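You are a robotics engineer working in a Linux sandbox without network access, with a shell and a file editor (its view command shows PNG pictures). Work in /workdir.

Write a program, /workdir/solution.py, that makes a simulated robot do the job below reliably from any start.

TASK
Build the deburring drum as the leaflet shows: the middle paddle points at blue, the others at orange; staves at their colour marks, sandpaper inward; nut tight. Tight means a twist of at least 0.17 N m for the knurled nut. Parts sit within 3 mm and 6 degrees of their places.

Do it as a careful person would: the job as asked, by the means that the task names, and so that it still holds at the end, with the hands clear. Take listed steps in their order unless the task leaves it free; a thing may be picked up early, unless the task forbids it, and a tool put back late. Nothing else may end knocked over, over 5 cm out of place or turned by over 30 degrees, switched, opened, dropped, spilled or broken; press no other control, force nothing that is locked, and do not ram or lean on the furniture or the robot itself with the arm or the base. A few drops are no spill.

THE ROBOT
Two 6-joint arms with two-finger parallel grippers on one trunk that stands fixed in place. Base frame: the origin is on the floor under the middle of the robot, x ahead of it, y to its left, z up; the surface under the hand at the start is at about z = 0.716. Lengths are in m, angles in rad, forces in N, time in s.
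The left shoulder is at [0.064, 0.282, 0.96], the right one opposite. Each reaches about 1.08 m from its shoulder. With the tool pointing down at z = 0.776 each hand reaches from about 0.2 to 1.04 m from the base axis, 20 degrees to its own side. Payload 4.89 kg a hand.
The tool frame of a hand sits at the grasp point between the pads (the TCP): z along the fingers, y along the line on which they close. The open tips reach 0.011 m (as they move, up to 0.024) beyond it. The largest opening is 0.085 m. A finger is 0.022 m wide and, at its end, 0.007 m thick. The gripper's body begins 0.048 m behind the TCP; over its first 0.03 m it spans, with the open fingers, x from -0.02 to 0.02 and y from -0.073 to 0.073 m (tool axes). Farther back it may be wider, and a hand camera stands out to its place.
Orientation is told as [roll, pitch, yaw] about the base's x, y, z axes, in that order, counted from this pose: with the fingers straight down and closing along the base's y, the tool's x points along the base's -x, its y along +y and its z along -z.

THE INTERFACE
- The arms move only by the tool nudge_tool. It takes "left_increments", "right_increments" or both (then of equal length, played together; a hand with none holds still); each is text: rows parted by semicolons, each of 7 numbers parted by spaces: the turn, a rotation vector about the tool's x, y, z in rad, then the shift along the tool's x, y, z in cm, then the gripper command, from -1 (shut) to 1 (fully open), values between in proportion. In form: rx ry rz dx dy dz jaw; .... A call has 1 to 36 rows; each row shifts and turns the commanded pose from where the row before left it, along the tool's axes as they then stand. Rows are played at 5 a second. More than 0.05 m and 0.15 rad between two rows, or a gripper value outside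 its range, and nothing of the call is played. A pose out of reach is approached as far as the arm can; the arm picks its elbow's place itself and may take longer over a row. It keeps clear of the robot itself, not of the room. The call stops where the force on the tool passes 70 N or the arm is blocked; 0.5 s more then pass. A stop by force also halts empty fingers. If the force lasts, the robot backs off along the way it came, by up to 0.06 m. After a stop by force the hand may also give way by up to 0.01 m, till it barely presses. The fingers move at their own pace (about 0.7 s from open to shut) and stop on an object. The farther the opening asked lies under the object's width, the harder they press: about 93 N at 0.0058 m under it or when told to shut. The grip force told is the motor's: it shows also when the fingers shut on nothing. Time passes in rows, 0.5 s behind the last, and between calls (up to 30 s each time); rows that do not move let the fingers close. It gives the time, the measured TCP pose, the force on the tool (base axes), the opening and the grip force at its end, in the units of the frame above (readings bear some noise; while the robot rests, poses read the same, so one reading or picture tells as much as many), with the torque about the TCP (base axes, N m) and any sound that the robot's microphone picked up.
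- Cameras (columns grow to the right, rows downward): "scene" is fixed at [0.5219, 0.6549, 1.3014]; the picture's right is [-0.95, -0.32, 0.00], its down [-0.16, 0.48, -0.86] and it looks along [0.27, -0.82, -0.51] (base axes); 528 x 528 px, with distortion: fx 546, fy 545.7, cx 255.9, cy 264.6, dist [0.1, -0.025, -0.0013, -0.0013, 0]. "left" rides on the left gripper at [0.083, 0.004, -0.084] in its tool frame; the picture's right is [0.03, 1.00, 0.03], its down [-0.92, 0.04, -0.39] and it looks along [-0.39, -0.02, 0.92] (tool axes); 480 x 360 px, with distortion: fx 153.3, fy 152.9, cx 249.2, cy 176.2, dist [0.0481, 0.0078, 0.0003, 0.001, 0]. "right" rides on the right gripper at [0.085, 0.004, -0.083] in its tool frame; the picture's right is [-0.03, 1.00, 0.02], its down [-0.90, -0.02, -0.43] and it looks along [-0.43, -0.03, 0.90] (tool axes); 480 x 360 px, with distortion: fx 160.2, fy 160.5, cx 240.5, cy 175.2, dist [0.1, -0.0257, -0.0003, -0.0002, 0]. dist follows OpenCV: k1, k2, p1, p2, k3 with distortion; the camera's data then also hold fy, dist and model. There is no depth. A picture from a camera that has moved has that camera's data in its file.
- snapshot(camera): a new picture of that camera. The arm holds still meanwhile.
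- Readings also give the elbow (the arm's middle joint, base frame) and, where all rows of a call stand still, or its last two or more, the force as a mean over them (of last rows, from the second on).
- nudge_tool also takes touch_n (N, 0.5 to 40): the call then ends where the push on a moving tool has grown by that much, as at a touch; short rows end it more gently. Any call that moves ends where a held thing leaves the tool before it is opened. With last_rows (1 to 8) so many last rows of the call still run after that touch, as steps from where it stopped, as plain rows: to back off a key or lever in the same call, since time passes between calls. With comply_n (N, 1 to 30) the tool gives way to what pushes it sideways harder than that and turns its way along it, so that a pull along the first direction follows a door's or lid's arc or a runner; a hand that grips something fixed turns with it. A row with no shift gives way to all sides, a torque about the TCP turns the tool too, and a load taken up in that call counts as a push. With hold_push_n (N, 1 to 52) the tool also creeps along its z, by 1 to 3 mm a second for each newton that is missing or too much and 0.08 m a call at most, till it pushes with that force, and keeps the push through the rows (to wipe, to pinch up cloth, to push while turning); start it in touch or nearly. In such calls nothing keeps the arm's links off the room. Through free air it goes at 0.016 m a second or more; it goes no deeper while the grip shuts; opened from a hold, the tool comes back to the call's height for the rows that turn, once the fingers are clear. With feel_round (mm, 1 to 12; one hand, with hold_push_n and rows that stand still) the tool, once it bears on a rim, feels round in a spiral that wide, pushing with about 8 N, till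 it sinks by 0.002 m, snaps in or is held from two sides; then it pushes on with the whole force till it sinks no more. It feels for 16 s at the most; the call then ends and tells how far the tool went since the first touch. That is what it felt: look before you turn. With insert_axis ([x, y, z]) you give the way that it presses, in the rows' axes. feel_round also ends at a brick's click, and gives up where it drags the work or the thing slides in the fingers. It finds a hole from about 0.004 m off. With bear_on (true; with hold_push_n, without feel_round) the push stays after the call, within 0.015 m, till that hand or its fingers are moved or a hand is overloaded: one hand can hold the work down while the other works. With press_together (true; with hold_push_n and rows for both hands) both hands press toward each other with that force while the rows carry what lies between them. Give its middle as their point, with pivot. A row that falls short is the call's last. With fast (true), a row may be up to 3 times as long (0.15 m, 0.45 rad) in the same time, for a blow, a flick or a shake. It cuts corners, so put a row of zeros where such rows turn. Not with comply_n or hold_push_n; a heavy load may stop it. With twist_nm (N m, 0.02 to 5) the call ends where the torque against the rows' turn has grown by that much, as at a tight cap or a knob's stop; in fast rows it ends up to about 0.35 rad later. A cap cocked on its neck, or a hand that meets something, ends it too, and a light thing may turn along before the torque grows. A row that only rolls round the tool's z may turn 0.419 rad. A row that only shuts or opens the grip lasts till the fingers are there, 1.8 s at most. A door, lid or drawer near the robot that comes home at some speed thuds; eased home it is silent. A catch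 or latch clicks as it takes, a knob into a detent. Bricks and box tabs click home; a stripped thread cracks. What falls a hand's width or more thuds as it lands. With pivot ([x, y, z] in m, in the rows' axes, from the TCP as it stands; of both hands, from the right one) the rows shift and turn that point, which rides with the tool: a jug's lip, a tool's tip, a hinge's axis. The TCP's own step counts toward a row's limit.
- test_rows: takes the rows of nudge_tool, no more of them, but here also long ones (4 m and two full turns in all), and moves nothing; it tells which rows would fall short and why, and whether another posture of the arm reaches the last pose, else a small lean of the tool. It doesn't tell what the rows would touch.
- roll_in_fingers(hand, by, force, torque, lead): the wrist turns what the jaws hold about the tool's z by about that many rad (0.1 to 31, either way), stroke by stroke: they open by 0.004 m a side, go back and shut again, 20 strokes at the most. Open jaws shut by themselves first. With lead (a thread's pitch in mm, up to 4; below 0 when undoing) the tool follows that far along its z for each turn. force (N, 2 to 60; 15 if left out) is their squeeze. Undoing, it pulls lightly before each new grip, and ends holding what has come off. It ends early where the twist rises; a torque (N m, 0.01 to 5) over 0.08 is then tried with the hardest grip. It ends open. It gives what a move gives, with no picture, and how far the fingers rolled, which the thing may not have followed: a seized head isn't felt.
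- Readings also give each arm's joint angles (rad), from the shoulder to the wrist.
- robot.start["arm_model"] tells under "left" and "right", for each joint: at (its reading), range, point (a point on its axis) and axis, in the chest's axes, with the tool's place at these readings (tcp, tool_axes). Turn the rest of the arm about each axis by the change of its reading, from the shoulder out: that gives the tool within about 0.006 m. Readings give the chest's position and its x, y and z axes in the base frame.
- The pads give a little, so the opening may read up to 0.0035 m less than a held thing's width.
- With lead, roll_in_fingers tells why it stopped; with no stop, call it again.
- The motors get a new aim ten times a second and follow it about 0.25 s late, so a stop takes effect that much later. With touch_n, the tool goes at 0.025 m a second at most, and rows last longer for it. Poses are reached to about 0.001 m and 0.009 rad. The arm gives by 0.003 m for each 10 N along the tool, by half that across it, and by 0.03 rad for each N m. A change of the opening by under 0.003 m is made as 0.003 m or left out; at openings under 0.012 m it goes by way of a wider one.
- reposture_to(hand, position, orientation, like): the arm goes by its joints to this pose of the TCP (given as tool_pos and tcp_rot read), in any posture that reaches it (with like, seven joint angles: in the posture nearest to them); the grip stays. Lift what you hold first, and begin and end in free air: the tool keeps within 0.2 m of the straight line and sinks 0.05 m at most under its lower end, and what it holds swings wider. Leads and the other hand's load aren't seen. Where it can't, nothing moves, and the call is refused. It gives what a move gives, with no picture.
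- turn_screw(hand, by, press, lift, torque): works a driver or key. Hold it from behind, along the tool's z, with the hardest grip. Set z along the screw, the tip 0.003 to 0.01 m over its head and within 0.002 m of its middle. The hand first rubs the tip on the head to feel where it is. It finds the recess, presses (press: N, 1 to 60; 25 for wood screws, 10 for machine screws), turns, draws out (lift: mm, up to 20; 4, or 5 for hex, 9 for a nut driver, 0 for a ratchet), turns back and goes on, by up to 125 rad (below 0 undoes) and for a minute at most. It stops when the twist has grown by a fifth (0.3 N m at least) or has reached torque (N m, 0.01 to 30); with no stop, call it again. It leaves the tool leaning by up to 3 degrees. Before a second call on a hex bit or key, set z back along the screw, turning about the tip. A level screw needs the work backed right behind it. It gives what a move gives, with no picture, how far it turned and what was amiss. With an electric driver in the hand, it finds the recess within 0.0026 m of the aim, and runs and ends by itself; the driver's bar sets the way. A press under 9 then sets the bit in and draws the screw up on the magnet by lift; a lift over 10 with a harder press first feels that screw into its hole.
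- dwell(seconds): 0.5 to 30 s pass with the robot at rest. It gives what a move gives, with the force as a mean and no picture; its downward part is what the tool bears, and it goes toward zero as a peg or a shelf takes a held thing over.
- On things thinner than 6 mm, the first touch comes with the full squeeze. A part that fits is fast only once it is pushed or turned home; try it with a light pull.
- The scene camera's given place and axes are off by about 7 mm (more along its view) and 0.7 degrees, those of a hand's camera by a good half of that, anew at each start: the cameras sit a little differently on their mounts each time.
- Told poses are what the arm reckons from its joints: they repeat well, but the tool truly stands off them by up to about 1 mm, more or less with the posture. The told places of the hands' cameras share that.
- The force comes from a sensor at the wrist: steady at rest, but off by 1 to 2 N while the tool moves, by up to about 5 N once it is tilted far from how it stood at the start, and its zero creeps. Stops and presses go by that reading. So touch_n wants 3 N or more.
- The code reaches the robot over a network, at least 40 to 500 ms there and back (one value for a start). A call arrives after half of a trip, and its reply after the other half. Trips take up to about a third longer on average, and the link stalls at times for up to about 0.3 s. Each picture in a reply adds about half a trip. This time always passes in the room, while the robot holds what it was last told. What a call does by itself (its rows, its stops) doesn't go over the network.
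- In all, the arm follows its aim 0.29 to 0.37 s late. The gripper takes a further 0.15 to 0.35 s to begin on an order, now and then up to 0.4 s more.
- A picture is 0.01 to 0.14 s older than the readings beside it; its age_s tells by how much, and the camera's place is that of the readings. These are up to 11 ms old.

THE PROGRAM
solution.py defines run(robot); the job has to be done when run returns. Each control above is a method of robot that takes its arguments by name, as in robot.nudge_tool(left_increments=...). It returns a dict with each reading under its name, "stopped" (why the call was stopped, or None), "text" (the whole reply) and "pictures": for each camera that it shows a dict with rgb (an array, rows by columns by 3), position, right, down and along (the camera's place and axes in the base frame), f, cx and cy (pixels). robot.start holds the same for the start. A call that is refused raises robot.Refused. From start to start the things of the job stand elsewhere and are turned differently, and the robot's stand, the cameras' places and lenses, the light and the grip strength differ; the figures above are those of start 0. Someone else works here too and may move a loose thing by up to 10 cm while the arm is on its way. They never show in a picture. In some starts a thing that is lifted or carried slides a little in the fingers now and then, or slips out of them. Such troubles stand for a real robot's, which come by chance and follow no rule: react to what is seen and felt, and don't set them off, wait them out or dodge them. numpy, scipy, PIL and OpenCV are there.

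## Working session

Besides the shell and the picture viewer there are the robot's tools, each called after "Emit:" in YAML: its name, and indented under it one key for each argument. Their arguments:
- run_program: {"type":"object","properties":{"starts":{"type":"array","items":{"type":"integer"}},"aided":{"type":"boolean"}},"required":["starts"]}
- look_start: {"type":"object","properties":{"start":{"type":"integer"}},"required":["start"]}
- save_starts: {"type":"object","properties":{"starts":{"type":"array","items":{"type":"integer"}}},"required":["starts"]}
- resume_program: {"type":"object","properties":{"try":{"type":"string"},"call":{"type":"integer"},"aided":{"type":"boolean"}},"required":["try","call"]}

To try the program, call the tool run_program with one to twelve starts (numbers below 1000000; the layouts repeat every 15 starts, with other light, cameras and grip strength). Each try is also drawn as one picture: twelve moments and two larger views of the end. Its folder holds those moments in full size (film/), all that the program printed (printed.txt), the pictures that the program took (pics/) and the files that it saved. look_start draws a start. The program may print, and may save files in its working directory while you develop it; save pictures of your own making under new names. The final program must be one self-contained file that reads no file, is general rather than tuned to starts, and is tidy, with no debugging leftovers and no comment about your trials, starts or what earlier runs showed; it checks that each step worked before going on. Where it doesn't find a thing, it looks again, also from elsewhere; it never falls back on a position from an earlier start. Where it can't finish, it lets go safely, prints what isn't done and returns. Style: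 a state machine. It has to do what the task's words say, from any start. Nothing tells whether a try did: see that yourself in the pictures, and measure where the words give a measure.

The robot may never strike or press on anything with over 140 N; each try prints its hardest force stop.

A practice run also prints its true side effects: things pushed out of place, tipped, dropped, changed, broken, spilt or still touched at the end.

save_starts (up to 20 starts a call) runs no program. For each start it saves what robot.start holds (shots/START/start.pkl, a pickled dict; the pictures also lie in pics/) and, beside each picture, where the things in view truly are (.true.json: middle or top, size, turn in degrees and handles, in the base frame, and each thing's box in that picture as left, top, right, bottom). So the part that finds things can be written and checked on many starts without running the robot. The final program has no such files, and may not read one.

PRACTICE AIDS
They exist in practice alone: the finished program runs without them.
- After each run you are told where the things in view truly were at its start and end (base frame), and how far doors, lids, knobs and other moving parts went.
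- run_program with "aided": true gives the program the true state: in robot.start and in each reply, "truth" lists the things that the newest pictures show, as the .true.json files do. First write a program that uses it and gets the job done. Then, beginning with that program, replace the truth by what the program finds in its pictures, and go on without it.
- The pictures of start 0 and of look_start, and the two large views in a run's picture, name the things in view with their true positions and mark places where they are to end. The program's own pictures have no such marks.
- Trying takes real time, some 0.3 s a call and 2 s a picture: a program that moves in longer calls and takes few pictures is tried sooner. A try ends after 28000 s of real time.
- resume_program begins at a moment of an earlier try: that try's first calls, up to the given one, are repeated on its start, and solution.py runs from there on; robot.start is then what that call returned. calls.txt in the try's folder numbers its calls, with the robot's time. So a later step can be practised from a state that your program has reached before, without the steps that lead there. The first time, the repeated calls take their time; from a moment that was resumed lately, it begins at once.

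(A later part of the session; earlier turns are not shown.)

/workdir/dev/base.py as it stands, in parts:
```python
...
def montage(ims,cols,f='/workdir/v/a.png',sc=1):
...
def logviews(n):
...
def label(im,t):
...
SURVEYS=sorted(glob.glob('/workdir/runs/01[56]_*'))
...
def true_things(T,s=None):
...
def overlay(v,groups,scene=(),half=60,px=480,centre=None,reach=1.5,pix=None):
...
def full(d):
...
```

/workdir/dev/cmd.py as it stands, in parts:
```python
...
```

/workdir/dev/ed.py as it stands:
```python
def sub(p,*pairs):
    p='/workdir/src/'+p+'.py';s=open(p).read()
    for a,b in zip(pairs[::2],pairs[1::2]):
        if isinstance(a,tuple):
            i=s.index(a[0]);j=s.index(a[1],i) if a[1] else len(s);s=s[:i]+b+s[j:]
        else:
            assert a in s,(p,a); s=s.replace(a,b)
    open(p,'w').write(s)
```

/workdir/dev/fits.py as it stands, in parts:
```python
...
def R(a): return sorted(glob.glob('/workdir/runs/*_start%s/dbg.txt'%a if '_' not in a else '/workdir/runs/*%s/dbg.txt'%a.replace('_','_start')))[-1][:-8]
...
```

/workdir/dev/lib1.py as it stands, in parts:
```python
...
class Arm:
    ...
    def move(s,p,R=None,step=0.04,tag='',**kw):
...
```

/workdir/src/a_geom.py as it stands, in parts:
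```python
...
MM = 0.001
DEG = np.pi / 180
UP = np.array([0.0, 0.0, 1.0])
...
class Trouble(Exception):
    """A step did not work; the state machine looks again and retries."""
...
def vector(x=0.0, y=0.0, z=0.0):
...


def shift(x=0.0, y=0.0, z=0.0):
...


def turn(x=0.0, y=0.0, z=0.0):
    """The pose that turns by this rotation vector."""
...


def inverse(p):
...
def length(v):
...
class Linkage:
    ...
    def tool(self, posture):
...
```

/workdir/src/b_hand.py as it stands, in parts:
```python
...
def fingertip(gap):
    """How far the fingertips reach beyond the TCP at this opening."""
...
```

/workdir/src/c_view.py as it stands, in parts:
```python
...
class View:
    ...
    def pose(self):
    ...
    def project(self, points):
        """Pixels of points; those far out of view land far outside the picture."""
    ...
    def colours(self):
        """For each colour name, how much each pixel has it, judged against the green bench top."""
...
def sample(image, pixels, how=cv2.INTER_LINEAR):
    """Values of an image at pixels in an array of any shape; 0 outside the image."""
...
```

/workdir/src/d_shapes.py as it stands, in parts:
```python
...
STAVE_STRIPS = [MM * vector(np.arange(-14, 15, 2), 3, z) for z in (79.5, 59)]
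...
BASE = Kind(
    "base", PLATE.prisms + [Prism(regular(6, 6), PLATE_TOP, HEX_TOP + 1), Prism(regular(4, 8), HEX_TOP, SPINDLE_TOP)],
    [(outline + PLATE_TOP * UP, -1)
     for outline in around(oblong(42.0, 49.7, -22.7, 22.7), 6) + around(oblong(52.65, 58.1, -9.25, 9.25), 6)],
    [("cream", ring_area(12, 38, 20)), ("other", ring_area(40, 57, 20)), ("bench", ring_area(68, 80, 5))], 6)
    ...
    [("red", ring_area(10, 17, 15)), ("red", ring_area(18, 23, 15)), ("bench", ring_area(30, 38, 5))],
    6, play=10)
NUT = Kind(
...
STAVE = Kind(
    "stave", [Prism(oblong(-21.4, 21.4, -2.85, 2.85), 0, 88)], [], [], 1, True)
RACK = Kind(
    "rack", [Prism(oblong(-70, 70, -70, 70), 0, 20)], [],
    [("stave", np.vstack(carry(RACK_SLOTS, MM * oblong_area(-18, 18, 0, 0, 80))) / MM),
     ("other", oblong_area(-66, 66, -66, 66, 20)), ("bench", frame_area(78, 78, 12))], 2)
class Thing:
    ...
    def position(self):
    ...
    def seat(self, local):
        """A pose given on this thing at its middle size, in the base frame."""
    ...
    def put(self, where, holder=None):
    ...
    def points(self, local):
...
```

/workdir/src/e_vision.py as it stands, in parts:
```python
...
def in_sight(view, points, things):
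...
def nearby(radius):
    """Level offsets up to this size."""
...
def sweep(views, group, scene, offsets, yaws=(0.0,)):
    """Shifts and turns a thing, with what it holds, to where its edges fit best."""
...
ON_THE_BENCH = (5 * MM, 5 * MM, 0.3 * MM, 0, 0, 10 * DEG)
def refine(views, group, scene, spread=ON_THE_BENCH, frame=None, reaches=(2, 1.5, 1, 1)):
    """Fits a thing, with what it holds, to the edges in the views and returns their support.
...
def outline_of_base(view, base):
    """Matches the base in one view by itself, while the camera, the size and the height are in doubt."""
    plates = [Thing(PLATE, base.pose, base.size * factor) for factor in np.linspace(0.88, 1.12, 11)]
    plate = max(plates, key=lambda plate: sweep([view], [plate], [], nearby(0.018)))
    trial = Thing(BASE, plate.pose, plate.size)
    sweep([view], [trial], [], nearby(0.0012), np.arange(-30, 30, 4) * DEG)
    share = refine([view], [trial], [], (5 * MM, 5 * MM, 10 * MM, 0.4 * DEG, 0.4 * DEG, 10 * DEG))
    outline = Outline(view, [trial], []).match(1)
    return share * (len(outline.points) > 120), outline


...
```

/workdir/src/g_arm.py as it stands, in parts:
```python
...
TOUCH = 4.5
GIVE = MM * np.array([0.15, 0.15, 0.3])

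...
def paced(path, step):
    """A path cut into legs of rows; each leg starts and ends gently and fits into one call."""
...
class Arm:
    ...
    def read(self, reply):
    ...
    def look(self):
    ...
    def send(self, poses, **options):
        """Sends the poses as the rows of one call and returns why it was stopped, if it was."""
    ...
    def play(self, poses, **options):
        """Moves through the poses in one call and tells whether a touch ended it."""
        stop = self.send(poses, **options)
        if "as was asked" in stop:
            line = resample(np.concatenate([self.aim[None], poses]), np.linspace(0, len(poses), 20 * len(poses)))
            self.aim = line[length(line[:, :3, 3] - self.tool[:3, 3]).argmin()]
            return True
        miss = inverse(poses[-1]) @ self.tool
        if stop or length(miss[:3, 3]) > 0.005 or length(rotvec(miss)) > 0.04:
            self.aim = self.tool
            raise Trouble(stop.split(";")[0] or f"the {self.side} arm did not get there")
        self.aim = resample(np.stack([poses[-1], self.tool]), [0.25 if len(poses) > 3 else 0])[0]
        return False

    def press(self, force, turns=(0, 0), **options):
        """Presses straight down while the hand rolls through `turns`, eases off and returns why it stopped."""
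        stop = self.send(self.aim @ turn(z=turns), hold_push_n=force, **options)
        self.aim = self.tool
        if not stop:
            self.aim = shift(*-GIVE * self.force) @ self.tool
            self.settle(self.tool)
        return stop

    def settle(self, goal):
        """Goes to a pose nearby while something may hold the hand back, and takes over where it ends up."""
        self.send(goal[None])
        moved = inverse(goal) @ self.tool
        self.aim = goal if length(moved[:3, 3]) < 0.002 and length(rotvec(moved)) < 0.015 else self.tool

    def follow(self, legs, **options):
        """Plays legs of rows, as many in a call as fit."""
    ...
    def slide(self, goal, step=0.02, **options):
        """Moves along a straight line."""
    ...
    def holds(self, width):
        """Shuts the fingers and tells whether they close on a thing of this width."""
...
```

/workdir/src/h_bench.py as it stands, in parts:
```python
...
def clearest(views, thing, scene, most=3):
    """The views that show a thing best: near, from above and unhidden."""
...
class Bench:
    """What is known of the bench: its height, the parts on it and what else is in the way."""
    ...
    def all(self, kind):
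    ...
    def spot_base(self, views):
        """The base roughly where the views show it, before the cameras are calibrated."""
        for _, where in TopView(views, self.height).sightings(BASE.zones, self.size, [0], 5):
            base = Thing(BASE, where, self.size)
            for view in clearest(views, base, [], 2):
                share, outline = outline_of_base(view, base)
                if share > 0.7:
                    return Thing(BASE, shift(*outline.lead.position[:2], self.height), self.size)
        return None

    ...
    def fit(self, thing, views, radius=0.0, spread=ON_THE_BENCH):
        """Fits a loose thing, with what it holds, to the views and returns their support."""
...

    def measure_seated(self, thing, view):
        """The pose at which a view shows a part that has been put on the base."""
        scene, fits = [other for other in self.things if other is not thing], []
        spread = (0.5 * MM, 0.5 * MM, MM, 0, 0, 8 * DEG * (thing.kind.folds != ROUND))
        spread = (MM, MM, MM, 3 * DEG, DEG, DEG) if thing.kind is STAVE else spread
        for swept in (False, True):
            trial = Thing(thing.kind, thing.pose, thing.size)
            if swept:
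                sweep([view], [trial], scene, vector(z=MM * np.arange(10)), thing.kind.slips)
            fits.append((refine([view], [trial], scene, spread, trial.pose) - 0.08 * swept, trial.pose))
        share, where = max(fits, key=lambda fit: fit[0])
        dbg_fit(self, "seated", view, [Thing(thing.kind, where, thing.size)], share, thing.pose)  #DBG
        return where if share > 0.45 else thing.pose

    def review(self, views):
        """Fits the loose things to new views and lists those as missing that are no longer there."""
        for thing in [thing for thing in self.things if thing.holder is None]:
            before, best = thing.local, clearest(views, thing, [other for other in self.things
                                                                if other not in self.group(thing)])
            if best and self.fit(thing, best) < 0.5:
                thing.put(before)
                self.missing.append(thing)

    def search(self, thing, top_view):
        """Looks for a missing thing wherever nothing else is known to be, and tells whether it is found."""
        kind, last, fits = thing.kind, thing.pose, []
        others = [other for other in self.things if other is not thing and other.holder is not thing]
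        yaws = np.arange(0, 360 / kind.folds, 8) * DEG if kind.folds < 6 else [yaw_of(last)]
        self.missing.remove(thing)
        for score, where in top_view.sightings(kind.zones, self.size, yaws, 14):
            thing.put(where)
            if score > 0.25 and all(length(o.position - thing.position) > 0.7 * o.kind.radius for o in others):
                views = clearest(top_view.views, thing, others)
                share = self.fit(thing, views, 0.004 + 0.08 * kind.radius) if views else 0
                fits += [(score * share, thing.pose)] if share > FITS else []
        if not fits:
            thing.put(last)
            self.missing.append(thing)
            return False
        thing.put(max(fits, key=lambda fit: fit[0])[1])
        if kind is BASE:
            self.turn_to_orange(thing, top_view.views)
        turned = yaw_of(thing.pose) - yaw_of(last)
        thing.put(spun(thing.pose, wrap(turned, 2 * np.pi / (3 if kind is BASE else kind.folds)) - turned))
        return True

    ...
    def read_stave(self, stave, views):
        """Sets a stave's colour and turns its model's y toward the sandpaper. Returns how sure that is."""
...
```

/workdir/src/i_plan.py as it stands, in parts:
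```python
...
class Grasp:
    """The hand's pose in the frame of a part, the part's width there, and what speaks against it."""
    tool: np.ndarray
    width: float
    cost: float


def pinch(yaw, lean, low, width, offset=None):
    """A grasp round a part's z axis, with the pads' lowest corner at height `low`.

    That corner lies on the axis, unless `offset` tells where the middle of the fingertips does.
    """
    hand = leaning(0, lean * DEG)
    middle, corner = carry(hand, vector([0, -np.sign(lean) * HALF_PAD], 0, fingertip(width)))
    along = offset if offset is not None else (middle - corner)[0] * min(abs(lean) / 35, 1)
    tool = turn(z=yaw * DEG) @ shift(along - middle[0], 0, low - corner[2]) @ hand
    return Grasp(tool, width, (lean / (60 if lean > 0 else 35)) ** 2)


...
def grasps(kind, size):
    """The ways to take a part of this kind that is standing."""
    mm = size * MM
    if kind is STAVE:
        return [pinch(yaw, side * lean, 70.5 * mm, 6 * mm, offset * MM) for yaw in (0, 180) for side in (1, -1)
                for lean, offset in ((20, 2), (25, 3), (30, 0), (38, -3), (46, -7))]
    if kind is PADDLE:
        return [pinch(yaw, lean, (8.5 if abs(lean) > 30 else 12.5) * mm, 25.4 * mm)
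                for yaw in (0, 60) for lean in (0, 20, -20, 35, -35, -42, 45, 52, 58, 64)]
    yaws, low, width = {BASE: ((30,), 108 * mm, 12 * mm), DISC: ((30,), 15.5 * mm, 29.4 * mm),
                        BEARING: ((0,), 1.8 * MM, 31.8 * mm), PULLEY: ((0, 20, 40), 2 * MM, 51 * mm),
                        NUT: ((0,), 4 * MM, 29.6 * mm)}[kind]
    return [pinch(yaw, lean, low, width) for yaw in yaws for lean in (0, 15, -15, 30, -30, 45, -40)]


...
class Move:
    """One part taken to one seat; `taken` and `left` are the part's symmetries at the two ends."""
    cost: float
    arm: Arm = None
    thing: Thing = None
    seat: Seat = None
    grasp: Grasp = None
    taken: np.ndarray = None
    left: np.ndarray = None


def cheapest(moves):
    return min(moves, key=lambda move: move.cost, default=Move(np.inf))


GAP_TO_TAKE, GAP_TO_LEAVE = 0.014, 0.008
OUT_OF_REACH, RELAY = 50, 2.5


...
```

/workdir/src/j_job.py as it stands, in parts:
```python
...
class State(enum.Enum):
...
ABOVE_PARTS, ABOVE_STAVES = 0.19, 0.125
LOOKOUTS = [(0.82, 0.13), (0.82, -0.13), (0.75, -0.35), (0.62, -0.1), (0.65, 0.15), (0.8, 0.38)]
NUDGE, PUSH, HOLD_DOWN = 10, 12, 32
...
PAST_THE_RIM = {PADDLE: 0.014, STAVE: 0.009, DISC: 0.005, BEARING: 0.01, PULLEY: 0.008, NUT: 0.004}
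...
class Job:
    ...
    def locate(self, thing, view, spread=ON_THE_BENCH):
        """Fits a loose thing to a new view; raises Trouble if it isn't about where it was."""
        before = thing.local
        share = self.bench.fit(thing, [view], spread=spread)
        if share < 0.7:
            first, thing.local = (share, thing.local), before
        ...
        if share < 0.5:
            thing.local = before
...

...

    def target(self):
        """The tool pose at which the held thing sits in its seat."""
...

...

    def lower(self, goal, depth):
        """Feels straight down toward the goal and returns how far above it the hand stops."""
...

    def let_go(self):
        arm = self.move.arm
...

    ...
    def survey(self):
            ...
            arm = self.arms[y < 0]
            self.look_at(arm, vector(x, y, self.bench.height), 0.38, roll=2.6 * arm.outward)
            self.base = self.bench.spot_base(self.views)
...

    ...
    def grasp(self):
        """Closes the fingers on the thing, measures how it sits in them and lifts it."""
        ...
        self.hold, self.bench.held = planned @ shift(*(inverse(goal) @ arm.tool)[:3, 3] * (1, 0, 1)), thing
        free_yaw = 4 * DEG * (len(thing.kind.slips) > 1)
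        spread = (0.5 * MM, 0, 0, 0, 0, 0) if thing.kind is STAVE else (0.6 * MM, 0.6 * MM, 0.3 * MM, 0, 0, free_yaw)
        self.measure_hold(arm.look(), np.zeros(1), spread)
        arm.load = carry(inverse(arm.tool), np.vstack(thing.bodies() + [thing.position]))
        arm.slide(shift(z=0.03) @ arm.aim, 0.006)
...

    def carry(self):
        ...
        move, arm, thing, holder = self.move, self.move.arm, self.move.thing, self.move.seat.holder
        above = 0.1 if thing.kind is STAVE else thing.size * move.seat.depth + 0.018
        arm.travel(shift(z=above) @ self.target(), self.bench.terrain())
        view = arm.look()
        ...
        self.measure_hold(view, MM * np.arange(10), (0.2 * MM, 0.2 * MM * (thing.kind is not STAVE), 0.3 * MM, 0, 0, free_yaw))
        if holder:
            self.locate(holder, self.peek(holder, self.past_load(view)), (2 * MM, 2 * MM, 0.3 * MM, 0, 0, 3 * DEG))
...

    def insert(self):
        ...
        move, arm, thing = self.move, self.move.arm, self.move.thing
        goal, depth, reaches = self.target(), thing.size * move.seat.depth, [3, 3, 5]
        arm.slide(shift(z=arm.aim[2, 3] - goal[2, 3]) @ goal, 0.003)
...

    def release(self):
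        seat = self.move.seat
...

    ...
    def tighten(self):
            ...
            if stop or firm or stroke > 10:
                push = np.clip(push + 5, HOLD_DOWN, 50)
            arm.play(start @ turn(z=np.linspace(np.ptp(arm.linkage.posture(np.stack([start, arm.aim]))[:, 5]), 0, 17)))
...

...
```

View /workdir/v/a.png

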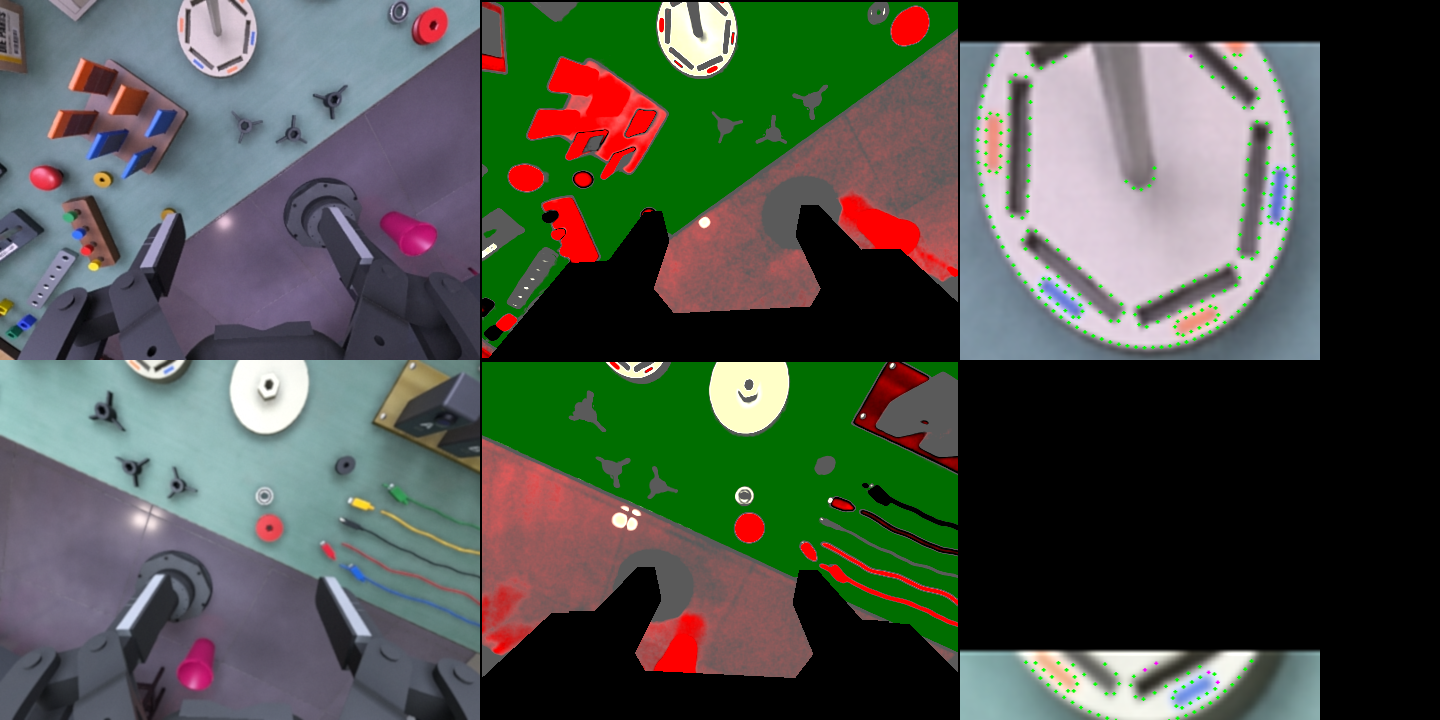

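```bash
cd /workdir && export OMP_NUM_THREADS=1 OPENBLAS_NUM_THREADS=1 && cat > dev/t_cal.py <<'E'
exec(open('/workdir/dev/fits.py').read())
V=[v for v in logviews(R(sys.argv[1])) if int(sys.argv[2])<=v.n<=int(sys.argv[3])];B=Bench();ims=[]
for k in range(1,len(V)-11):
    base=B.spot_base(V[:k])
print(base.position)
for v in V:
    b=[t for t in true_things(v.truth,1) if t.kind is BASE]
    s,o=outline_of_base(v,base);print(v.n,v.side,'%.2f'%s,len(o.points),b[0].position.round(3) if b else '',end='; ')
    if s<=.7 and len(o.points)>120: ims+=[label(overlay(v,[[o.lead]],[],65,320,reach=1),'%d %.2f'%(v.n,s))]
montage(ims,5)
E
python dev/t_cal.py 40 0 32; echo; python dev/cmd.py 38:127:131; grep "^\[1[23]. " runs/022_start38/dbg.txt | cut -c1-200 | head -12; sed -n '/MOVE bearing/,$p' runs/022_start36/dbg.txt | head -8 | cut -c1-150
```

```text
[0.917 0.058 0.716]
0 left 0.58 333 [0.905 0.038 0.727]; 0 right 0.00 84 [0.905 0.038 0.727]; 3 left 0.41 218 [0.905 0.038 0.727]; 6 right 0.99 269 [0.905 0.038 0.727]; 9 left 0.27 336 [0.905 0.038 0.727]; 11 left 0.23 327 [0.905 0.038 0.727]; 13 left 0.31 334 [0.905 0.038 0.727]; 15 left 0.96 329 [0.905 0.038 0.727]; 17 left 0.34 344 [0.905 0.038 0.727]; 19 left 0.29 334 [0.905 0.038 0.727]; 22 right 0.93 335 [0.905 0.038 0.727]; 24 right 0.96 329 [0.905 0.038 0.727]; 26 right 0.96 334 [0.905 0.038 0.727]; 28 right 0.33 328 [0.905 0.038 0.727]; 30 right 0.98 345 [0.905 0.038 0.727]; 32 right 0.94 297 [0.905 0.038 0.727]; 
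127 rows 8/8 cmd [ 0.   0.2 30. ] got [-0.2 -0.1 30.8] rot [0. 0. 0.] F [-1.5  0.5 -0.1] M [ 0.02 -0.18  0.05] 6.0 
128 rows 10/10 cmd [ -70.7 -108.4   70.2] got [ -71.  -108.9   69.4] rot [  5.  -2. 526.] F [-1.4  0.7  0.9] M [ 0.07 -0.1  -0.03] 6.0 
130 rows 3/3 cmd [ 1.3 -0.3  0. ] got [ 2.  -0.1 -0.4] rot [0. 0. 0.] F [-1.8  0.3  0.7] M [ 0.07 -0.15  0.02] 6.0 
131 rows 31/31 cmd [  0.3   0.  -92. ] got [ -0.4   0.1 -86.7] rot [-1.  1. -1.] F [-5.2  1.7  9.6] M [0.07 0.05 0.03] 6.0 
[120 306]   locate base 0.88 [-0.1 -0.7 0.0 0.0 -0.0 0.5] ERR [0.4 -0.5 -0.9 -0.2]
[120 306]   seated stave 0.60 [0.4 -0.1 0.1 -0.4 0.1 -0.7] ERR [1.6 -0.3 -0.9 -0.8]
[120 306] MOVE orange stave -> orange stave left lean 46 cost 0.8 cpu 19
[123 315]   locate rack 0.86 [-0.2 0.1 0.0 0.0 0.0 0.0] ERR [1.3 -0.0 -0.8 -0.2]
[126 321]   held orange stave 0.45 [-0.1 0.3 -0.0 -0.0 0.0 -0.0] ERR [1.3 -0.2 -0.7 0.6] tilt 1
[129 326]   held orange stave 0.64 [-0.0 0.0 -0.0 -0.0 0.0 -0.0] ERR [1.0 -0.3 -0.7 -0.4]
[129 326]   locate base 0.86 [1.1 -0.2 0.0 0.0 0.0 -0.2] ERR [1.5 -0.7 -0.9 -0.4]
[131 335] TROUBLE the left arm did not get there
[131 335] RECOVER
[136 344] missing []
[136 344] FIND
[138 349]   held orange stave 0.64 [0.0 -0.0 0.0 -0.0 -0.0 -0.0] ERR [1.3 0.2 -0.2 -0.7]
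[362 1177] MOVE bearing -> bearing right lean 0 cost 0.0 cpu 23
[365 1182]   locate bearing 0.93 [-0.0 -0.8 0.0 0.0 0.0 -0.0] ERR [-0.0 -0.4 -0.3 -0.0]
[367 1189] TROUBLE the fingers did not close on the bearing
[367 1189] RECOVER
[372 1198] missing ['bearing']
[372 1198] FIND
[372 1198] MOVE bearing -> bearing right lean 0 cost 1.0 cpu 23
[375 1203]   locate bearing 0.94 [-0.0 -0.3 0.0 0.0 -0.0 0.0] ERR [0.1 0.5 -0.3 0.0]
```

View /workdir/v/a.png

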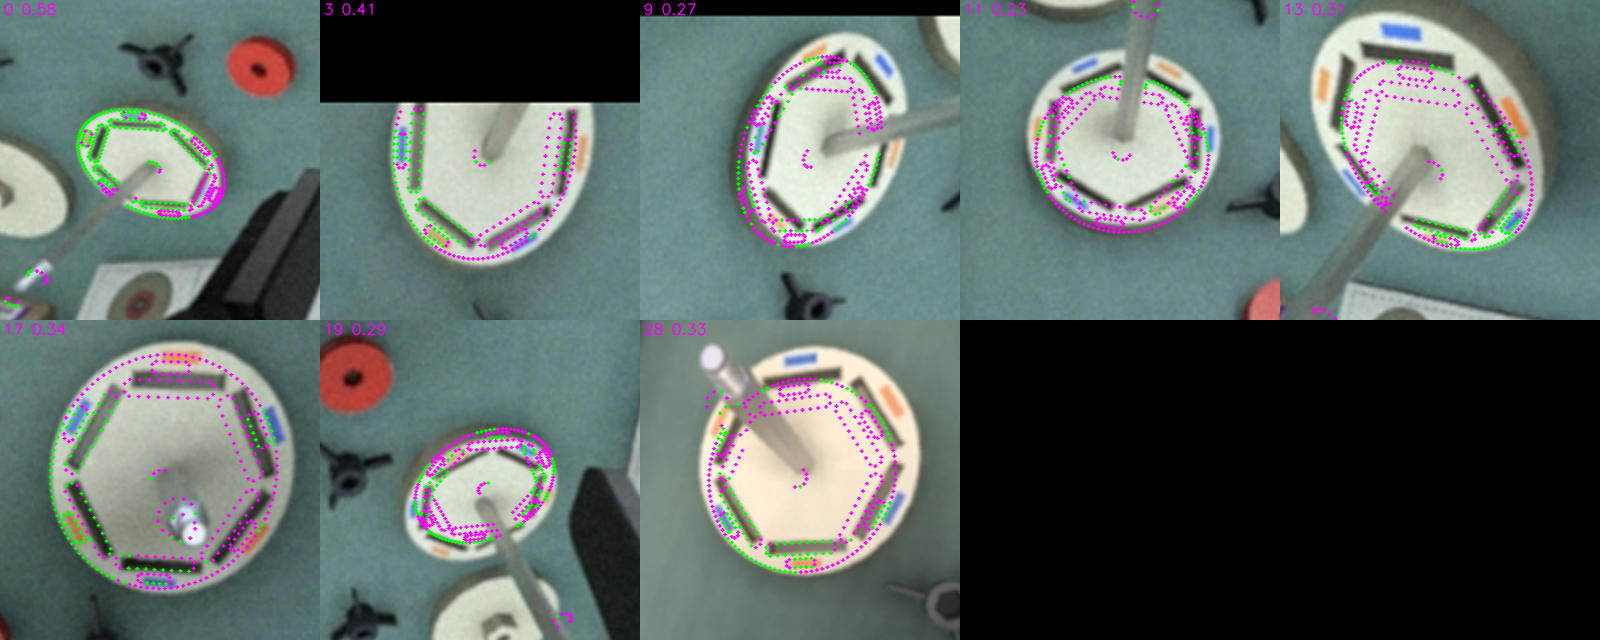

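```bash
cd /workdir && export OMP_NUM_THREADS=1 OPENBLAS_NUM_THREADS=1 && cat > /tmp/e.py <<'E'
exec(open('/workdir/dev/ed.py').read())
sub('e_vision','nearby(0.018)','nearby(0.028)')
sub('h_bench','shift(*outline.lead.position[:2], self.height)','shift(*(base.position + outline.lead.position)[:2] / 2, self.height)',
'    def measure_seated(','''    def still_there(self, thing, views, spread=ON_THE_BENCH):
        """Fits a loose thing to new views and tells whether it is about where it was."""
        before = thing.local
        share = self.fit(thing, views, spread=spread)
        if share < 0.7:
            first, thing.local = (share, thing.local), before
            second = self.fit(thing, views, 0.008, spread) - 0.1, thing.local
            share, thing.local = max(first, second, key=lambda fit: fit[0])
        dbg_fit(self, "locate", views[0], self.group(thing), share, before)  #DBG
        if share < 0.5:
            thing.local = before
        return share >= 0.5

    def measure_seated(''',
('            before, best = thing.local, clearest','    def search('),'''            best = clearest(views, thing, [other for other in self.things if other not in self.group(thing)])
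            if best and not self.still_there(thing, best):
                self.missing.append(thing)

''')
sub('g_arm','GIVE = MM * np.array([0.15, 0.15, 0.3])','GIVE = MM * np.array([0.15, 0.15, 0.4])',
'''        if stop or length(miss[:3, 3]) > 0.005 or''','''        if stop or length(miss[:3, 3]) > 0.005 + length(GIVE * self.force) or''',
('        stop = self.send(self.aim @ turn(z=turns)','    def settle('),'''        unloaded = self.force
        stop = self.send(self.aim @ turn(z=turns), hold_push_n=force, **options)
        self.aim = self.tool
        for _ in range(4):
            if not stop and (self.force - unloaded)[2] > 2:
                self.aim = shift(*GIVE * (unloaded - self.force)) @ self.tool
                self.settle(self.tool)
        return stop

''')
sub('d_shapes','6, play=10)','6, play=6)')
sub('i_plan','''    """The hand's pose in the frame of a part, the part's width there, and what speaks against it."""
    tool: np.ndarray
    width: float
    cost: float
''','''    """The hand's pose in the frame of a part, the part's width there, and what speaks against it.

    `spread` is how far the part may sit off in the fingers, along and about its own axes.
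    """
    tool: np.ndarray
    width: float
    cost: float
    spread: tuple
''','def pinch(yaw, lean, low, width, offset=None):','def pinch(yaw, lean, low, width, spread, offset=None):',
'(lean / (60 if lean > 0 else 35)) ** 2)','(lean / (60 if lean > 0 else 35)) ** 2, spread)',
'''70.5 * mm, 6 * mm, offset * MM) for yaw in (0, 180) for side in (1, -1)
''','''70.5 * mm, 6 * mm, (0.5 * MM, 0, 0, 0, 0, 0), offset * MM)
                for yaw in (0, 180) for side in (1, -1)
''','25.4 * mm)','25.4 * mm, shifts + (0, 0, 4 * DEG))','pinch(yaw, lean, low, width) for yaw in yaws for','pinch(yaw, lean, low, width, shifts + (0, 0, 0)) for yaw in yaws for',
'    mm = size * MM\n','    mm, shifts = size * MM, (0.6 * MM, 0.6 * MM, 0.3 * MM)\n')
sub('j_job',('LOOKOUTS =','NUDGE,'),'LOOKOUTS = [(0.88, 0.13), (0.88, -0.13), (0.8, -0.35), (0.62, -0.15), (0.65, 0.15), (0.85, 0.38), (1.0, 0.0)]\n',
'0.38, roll=2.6 * arm.outward)','0.38, (-0.2, 0), 2.6 * arm.outward)',
('        before = thing.local\n        share = self.bench.fit','    def target('),'''        if not self.bench.still_there(thing, [view], spread):
            raise Trouble(f"the {thing} is not where it was")

    def measure_hold(self, view, drops, spread):
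        """Fits the thing in the hand, which may have turned and sunk by any of the `drops`, to a view.

        How far it has sunk shows too weakly to be kept; that is left to touch.
        """
        thing, group, scene = self.move.thing, self.bench.group(self.move.thing), self.bench.things
        expected, fits = view.tool @ inverse(self.hold), []
        for swept in (False, True):
            thing.put(expected)
            if swept:
                sweep([view], group, scene, vector(z=-drops), thing.kind.slips if spread[5] else [0])
            sunk = expected[2, 3] - thing.position[2]
            share = refine([view], group, scene, spread, pose(thing.pose[:3, :3], self.move.pinched(thing.pose)))
            fits.append((share - 0.08 * swept, shift(z=sunk) @ thing.pose))
        share, where = max(fits, key=lambda fit: fit[0])
        thing.put(where if share > 0.4 else expected)
        dbg_fit(self, "held", view, [thing], share, expected)  #DBG
        self.hold = inverse(thing.pose) @ view.tool

''',
('        free_yaw = 4 * DEG * (len(thing.kind.slips) > 1)\n        spread','        arm.load = carry'),'''        self.measure_hold(arm.look(), np.zeros(1), move.grasp.spread)
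''',
('        free_yaw = 4 * DEG','        if holder:'),'''        self.measure_hold(view, MM * np.arange(12), np.multiply(move.grasp.spread, [0.3] * 3 + [1] * 3))
''',
('    def lower(self','    def let_go('),'''    def lower(self, touch=NUDGE):
        """Feels straight down and returns how far above its target the hand stops."""
        arm, goal, depth = self.move.arm, self.target(), self.move.depth
        high = arm.aim[2, 3] - goal[2, 3]
        heights = np.minimum([high, depth + 0.012, max(depth - 0.026, 0.012), 0.012, -0.012], high)
        stops = shift(z=heights - high) @ arm.aim
        arm.follow([leg for k, step in enumerate((0.005, 0.0015, 0.004, 0.0012))
                    for leg in paced(stops[k:k + 2], step)], touch_n=touch)
        dbg("try high %.1f" % ((arm.tool[2, 3] - goal[2, 3]) / MM), (arm.tool - goal)[:2, 3] / MM, arm.force)  #DBG
        return arm.tool[2, 3] - goal[2, 3]

    def line_up(self, aside=0.0):
        """Moves the held thing level till it is over its seat, or this far outward of that."""
        arm, goal = self.move.arm, self.target()
        outward = goal[:2, 1] * np.sign(0.5 - goal[:3, 1] @ self.move.seat.pose[:3, 1])
        outward = -self.move.seat.pose[:2, 1] if self.move.thing.kind is STAVE else outward
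        arm.slide(shift(*aside * outward, arm.aim[2, 3] - goal[2, 3]) @ goal, 0.003)

    def sound_out(self):
        """Touches the rim beside the opening with the held thing, to learn how far it has sunk in the fingers."""
        arm = self.move.arm
        clear = shift(z=self.move.depth + 0.018) @ self.target()
        arm.slide(shift(z=clear[2, 3] - arm.aim[2, 3]) @ arm.aim, 0.004)
        self.line_up(0.009)
        sunk = self.lower(TOUCH) - self.move.depth
        dbg("NOTE sunk %.1f" % (sunk / MM))  #DBG
        arm.slide(shift(z=clear[2, 3] - arm.aim[2, 3]) @ arm.aim, 0.004)
        self.hold = self.hold @ shift(*np.clip(sunk, 0, 0.015) * clear[2, :3])
        self.line_up()

''',
'thing.size * move.seat.depth + 0.018\n','move.depth + 0.018\n',
('        goal, depth, reaches = self.target()','    def release('),'''        self.line_up()
        high, past_the_rim = self.lower(), PAST_THE_RIM[thing.kind] if move.seat.holder else 0.015
        if move.seat.holder and past_the_rim < high < 0.025:
            self.sound_out()
            high = self.lower()
        for reach in (3, 3, 5):
            if move.seat.holder and high > past_the_rim:
                arm.press(PUSH, feel_round=reach, insert_axis=list(-arm.aim[2, :3]))
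                dbg("felt", (arm.tool - self.target())[:3, 3] / MM, arm.force)  #DBG
                if not arm.holds(move.grasp.width):
                    raise Trouble(f"the {thing} slipped out of the fingers")
                high = self.lower()
        if not -0.008 < high <= past_the_rim:
            raise Trouble(f"the {thing} does not come to rest in its seat")
        return State.RELEASE

''',
'''        outward = goal[:2, 1] * np.sign(0.5 - goal[:3, 1] @ self.move.seat.pose[:3, 1])
        outward = -self.move.seat.pose[:2, 1] if self.move.thing.kind is STAVE else outward
''','''        outward = -self.move.seat.pose[:2, 1] if self.move.thing.kind is STAVE else goal[:2, 1]
''',
'push = np.clip(push + 5, HOLD_DOWN, 50)','push = np.clip(push + 3, HOLD_DOWN, 50)')
sub('i_plan','''    left: np.ndarray = None
''','''    left: np.ndarray = None

    @property
    def depth(self):
        return self.thing.size * self.seat.depth

    def pinched(self, where):
        """The point between the fingertips when the thing is at this pose."""
        return (where @ self.taken @ self.grasp.tool @ shift(z=fingertip(self.grasp.width) - 0.004))[:3, 3]
''')
E
python /tmp/e.py; cat >> dev/base.py <<'E'
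def dbg(*a):pass
dbg_fit=dbg
E
cat > dev/t_col.py <<'E'
exec(open('/workdir/dev/base.py').read())
import collections
S=collections.defaultdict(list)
for d in SURVEYS:
    V,B=full(d)
    for s in B.all(STAVE):B.read_stave(s,V)
    rack=B.all(RACK)[0]
    for v in V:
        L=np.log(v.rgb+8);M=np.dstack([L[...,0]-L[...,1],L[...,2]-L[...,1],L[...,1]]);b=(v.colours['bench']*v.free)>.9
        if b.sum()<500:continue
        M=M-np.median(M[b],0)
        def add(k,P,n):
            w=v.eye-P.mean(0)
            if n@w/length(w)**2<1.5:return
            s=in_sight(v,P,B.things)
            if s.mean()>.5:S[k].append(np.median(sample(M,v.project(P[s])),0))
        for s in B.all(STAVE):
            for f in(1,-1):add(s.colour,s.points(STAVE_STRIPS[0]*(1,f,1)),f*s.pose[:3,1])
            add('sand',s.points(STAVE_STRIPS[1]),s.pose[:3,1]);add(s.colour+' top',s.points(MM*vector(np.arange(-14,15,2),0,88)),.5*UP)
        add('wood',rack.points(MM*vector(0,np.arange(-60,61,6),20)),UP)
        for t in B.things:
            if t.kind not in(STAVE,RACK):add(t.kind.name,t.points(t.kind.zones[0][1]*(1,1,0)+UP*t.kind.prisms[0].corners[:,2].max()),UP)
for k,a in S.items():
    a=np.array(a);a=np.c_[a,a[:,0]-a[:,1]];print(k,len(a),*['%s %s'%(n,np.percentile(a[:,i],[2,50,98]).round(2)) for i,n in enumerate(('warm','cool','shade','w-c'))])
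E
python dev/t_col.py
```

```text
pulley 96 warm [0.71 1.08 1.36] cool [-0.25  0.09  0.31] shade [-0.83 -0.45 -0.06] w-c [0.64 0.99 1.38]
paddle 342 warm [0.06 0.13 0.23] cool [0.07 0.14 0.25] shade [-1.07 -0.6  -0.26] w-c [-0.14 -0.01  0.09]
bearing 106 warm [0.06 0.15 0.27] cool [0.02 0.11 0.24] shade [-0.58 -0.05  0.33] w-c [-0.13  0.06  0.16]
wood 69 warm [0.25 0.38 0.54] cool [-0.18 -0.05  0.08] shade [-0.62 -0.23 -0.01] w-c [0.21 0.42 0.64]
base 158 warm [0.15 0.21 0.32] cool [-0.06  0.01  0.11] shade [0.17 0.42 0.6 ] w-c [0.13 0.2  0.29]
end disc 94 warm [0.13 0.2  0.32] cool [-0.08  0.    0.11] shade [0.06 0.38 0.56] w-c [0.09 0.2  0.32]
orange 86 warm [0.77 0.92 1.13] cool [-1.72 -0.92 -0.53] shade [-0.84 -0.65 -0.31] w-c [1.38 1.83 2.75]
sand 71 warm [0.02 0.55 0.83] cool [-0.21  0.04  0.25] shade [-1.25 -0.97 -0.47] w-c [-0.22  0.55  0.97]
blue 85 warm [-0.55 -0.34  0.07] cool [0.57 0.77 0.9 ] shade [-0.94 -0.77 -0.51] w-c [-1.38 -1.11 -0.56]
blue top 56 warm [-0.39 -0.16 -0.02] cool [0.33 0.52 0.76] shade [-0.35  0.11  0.3 ] w-c [-1.08 -0.67 -0.42]
nut 76 warm [0.08 0.14 0.25] cool [0.06 0.15 0.29] shade [-1.1  -0.6  -0.03] w-c [-0.11 -0.01  0.1 ]
orange top 53 warm [0.22 0.58 0.77] cool [-0.63 -0.29 -0.16] shade [-0.03  0.27  0.55] w-c [0.49 0.87 1.36]
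```

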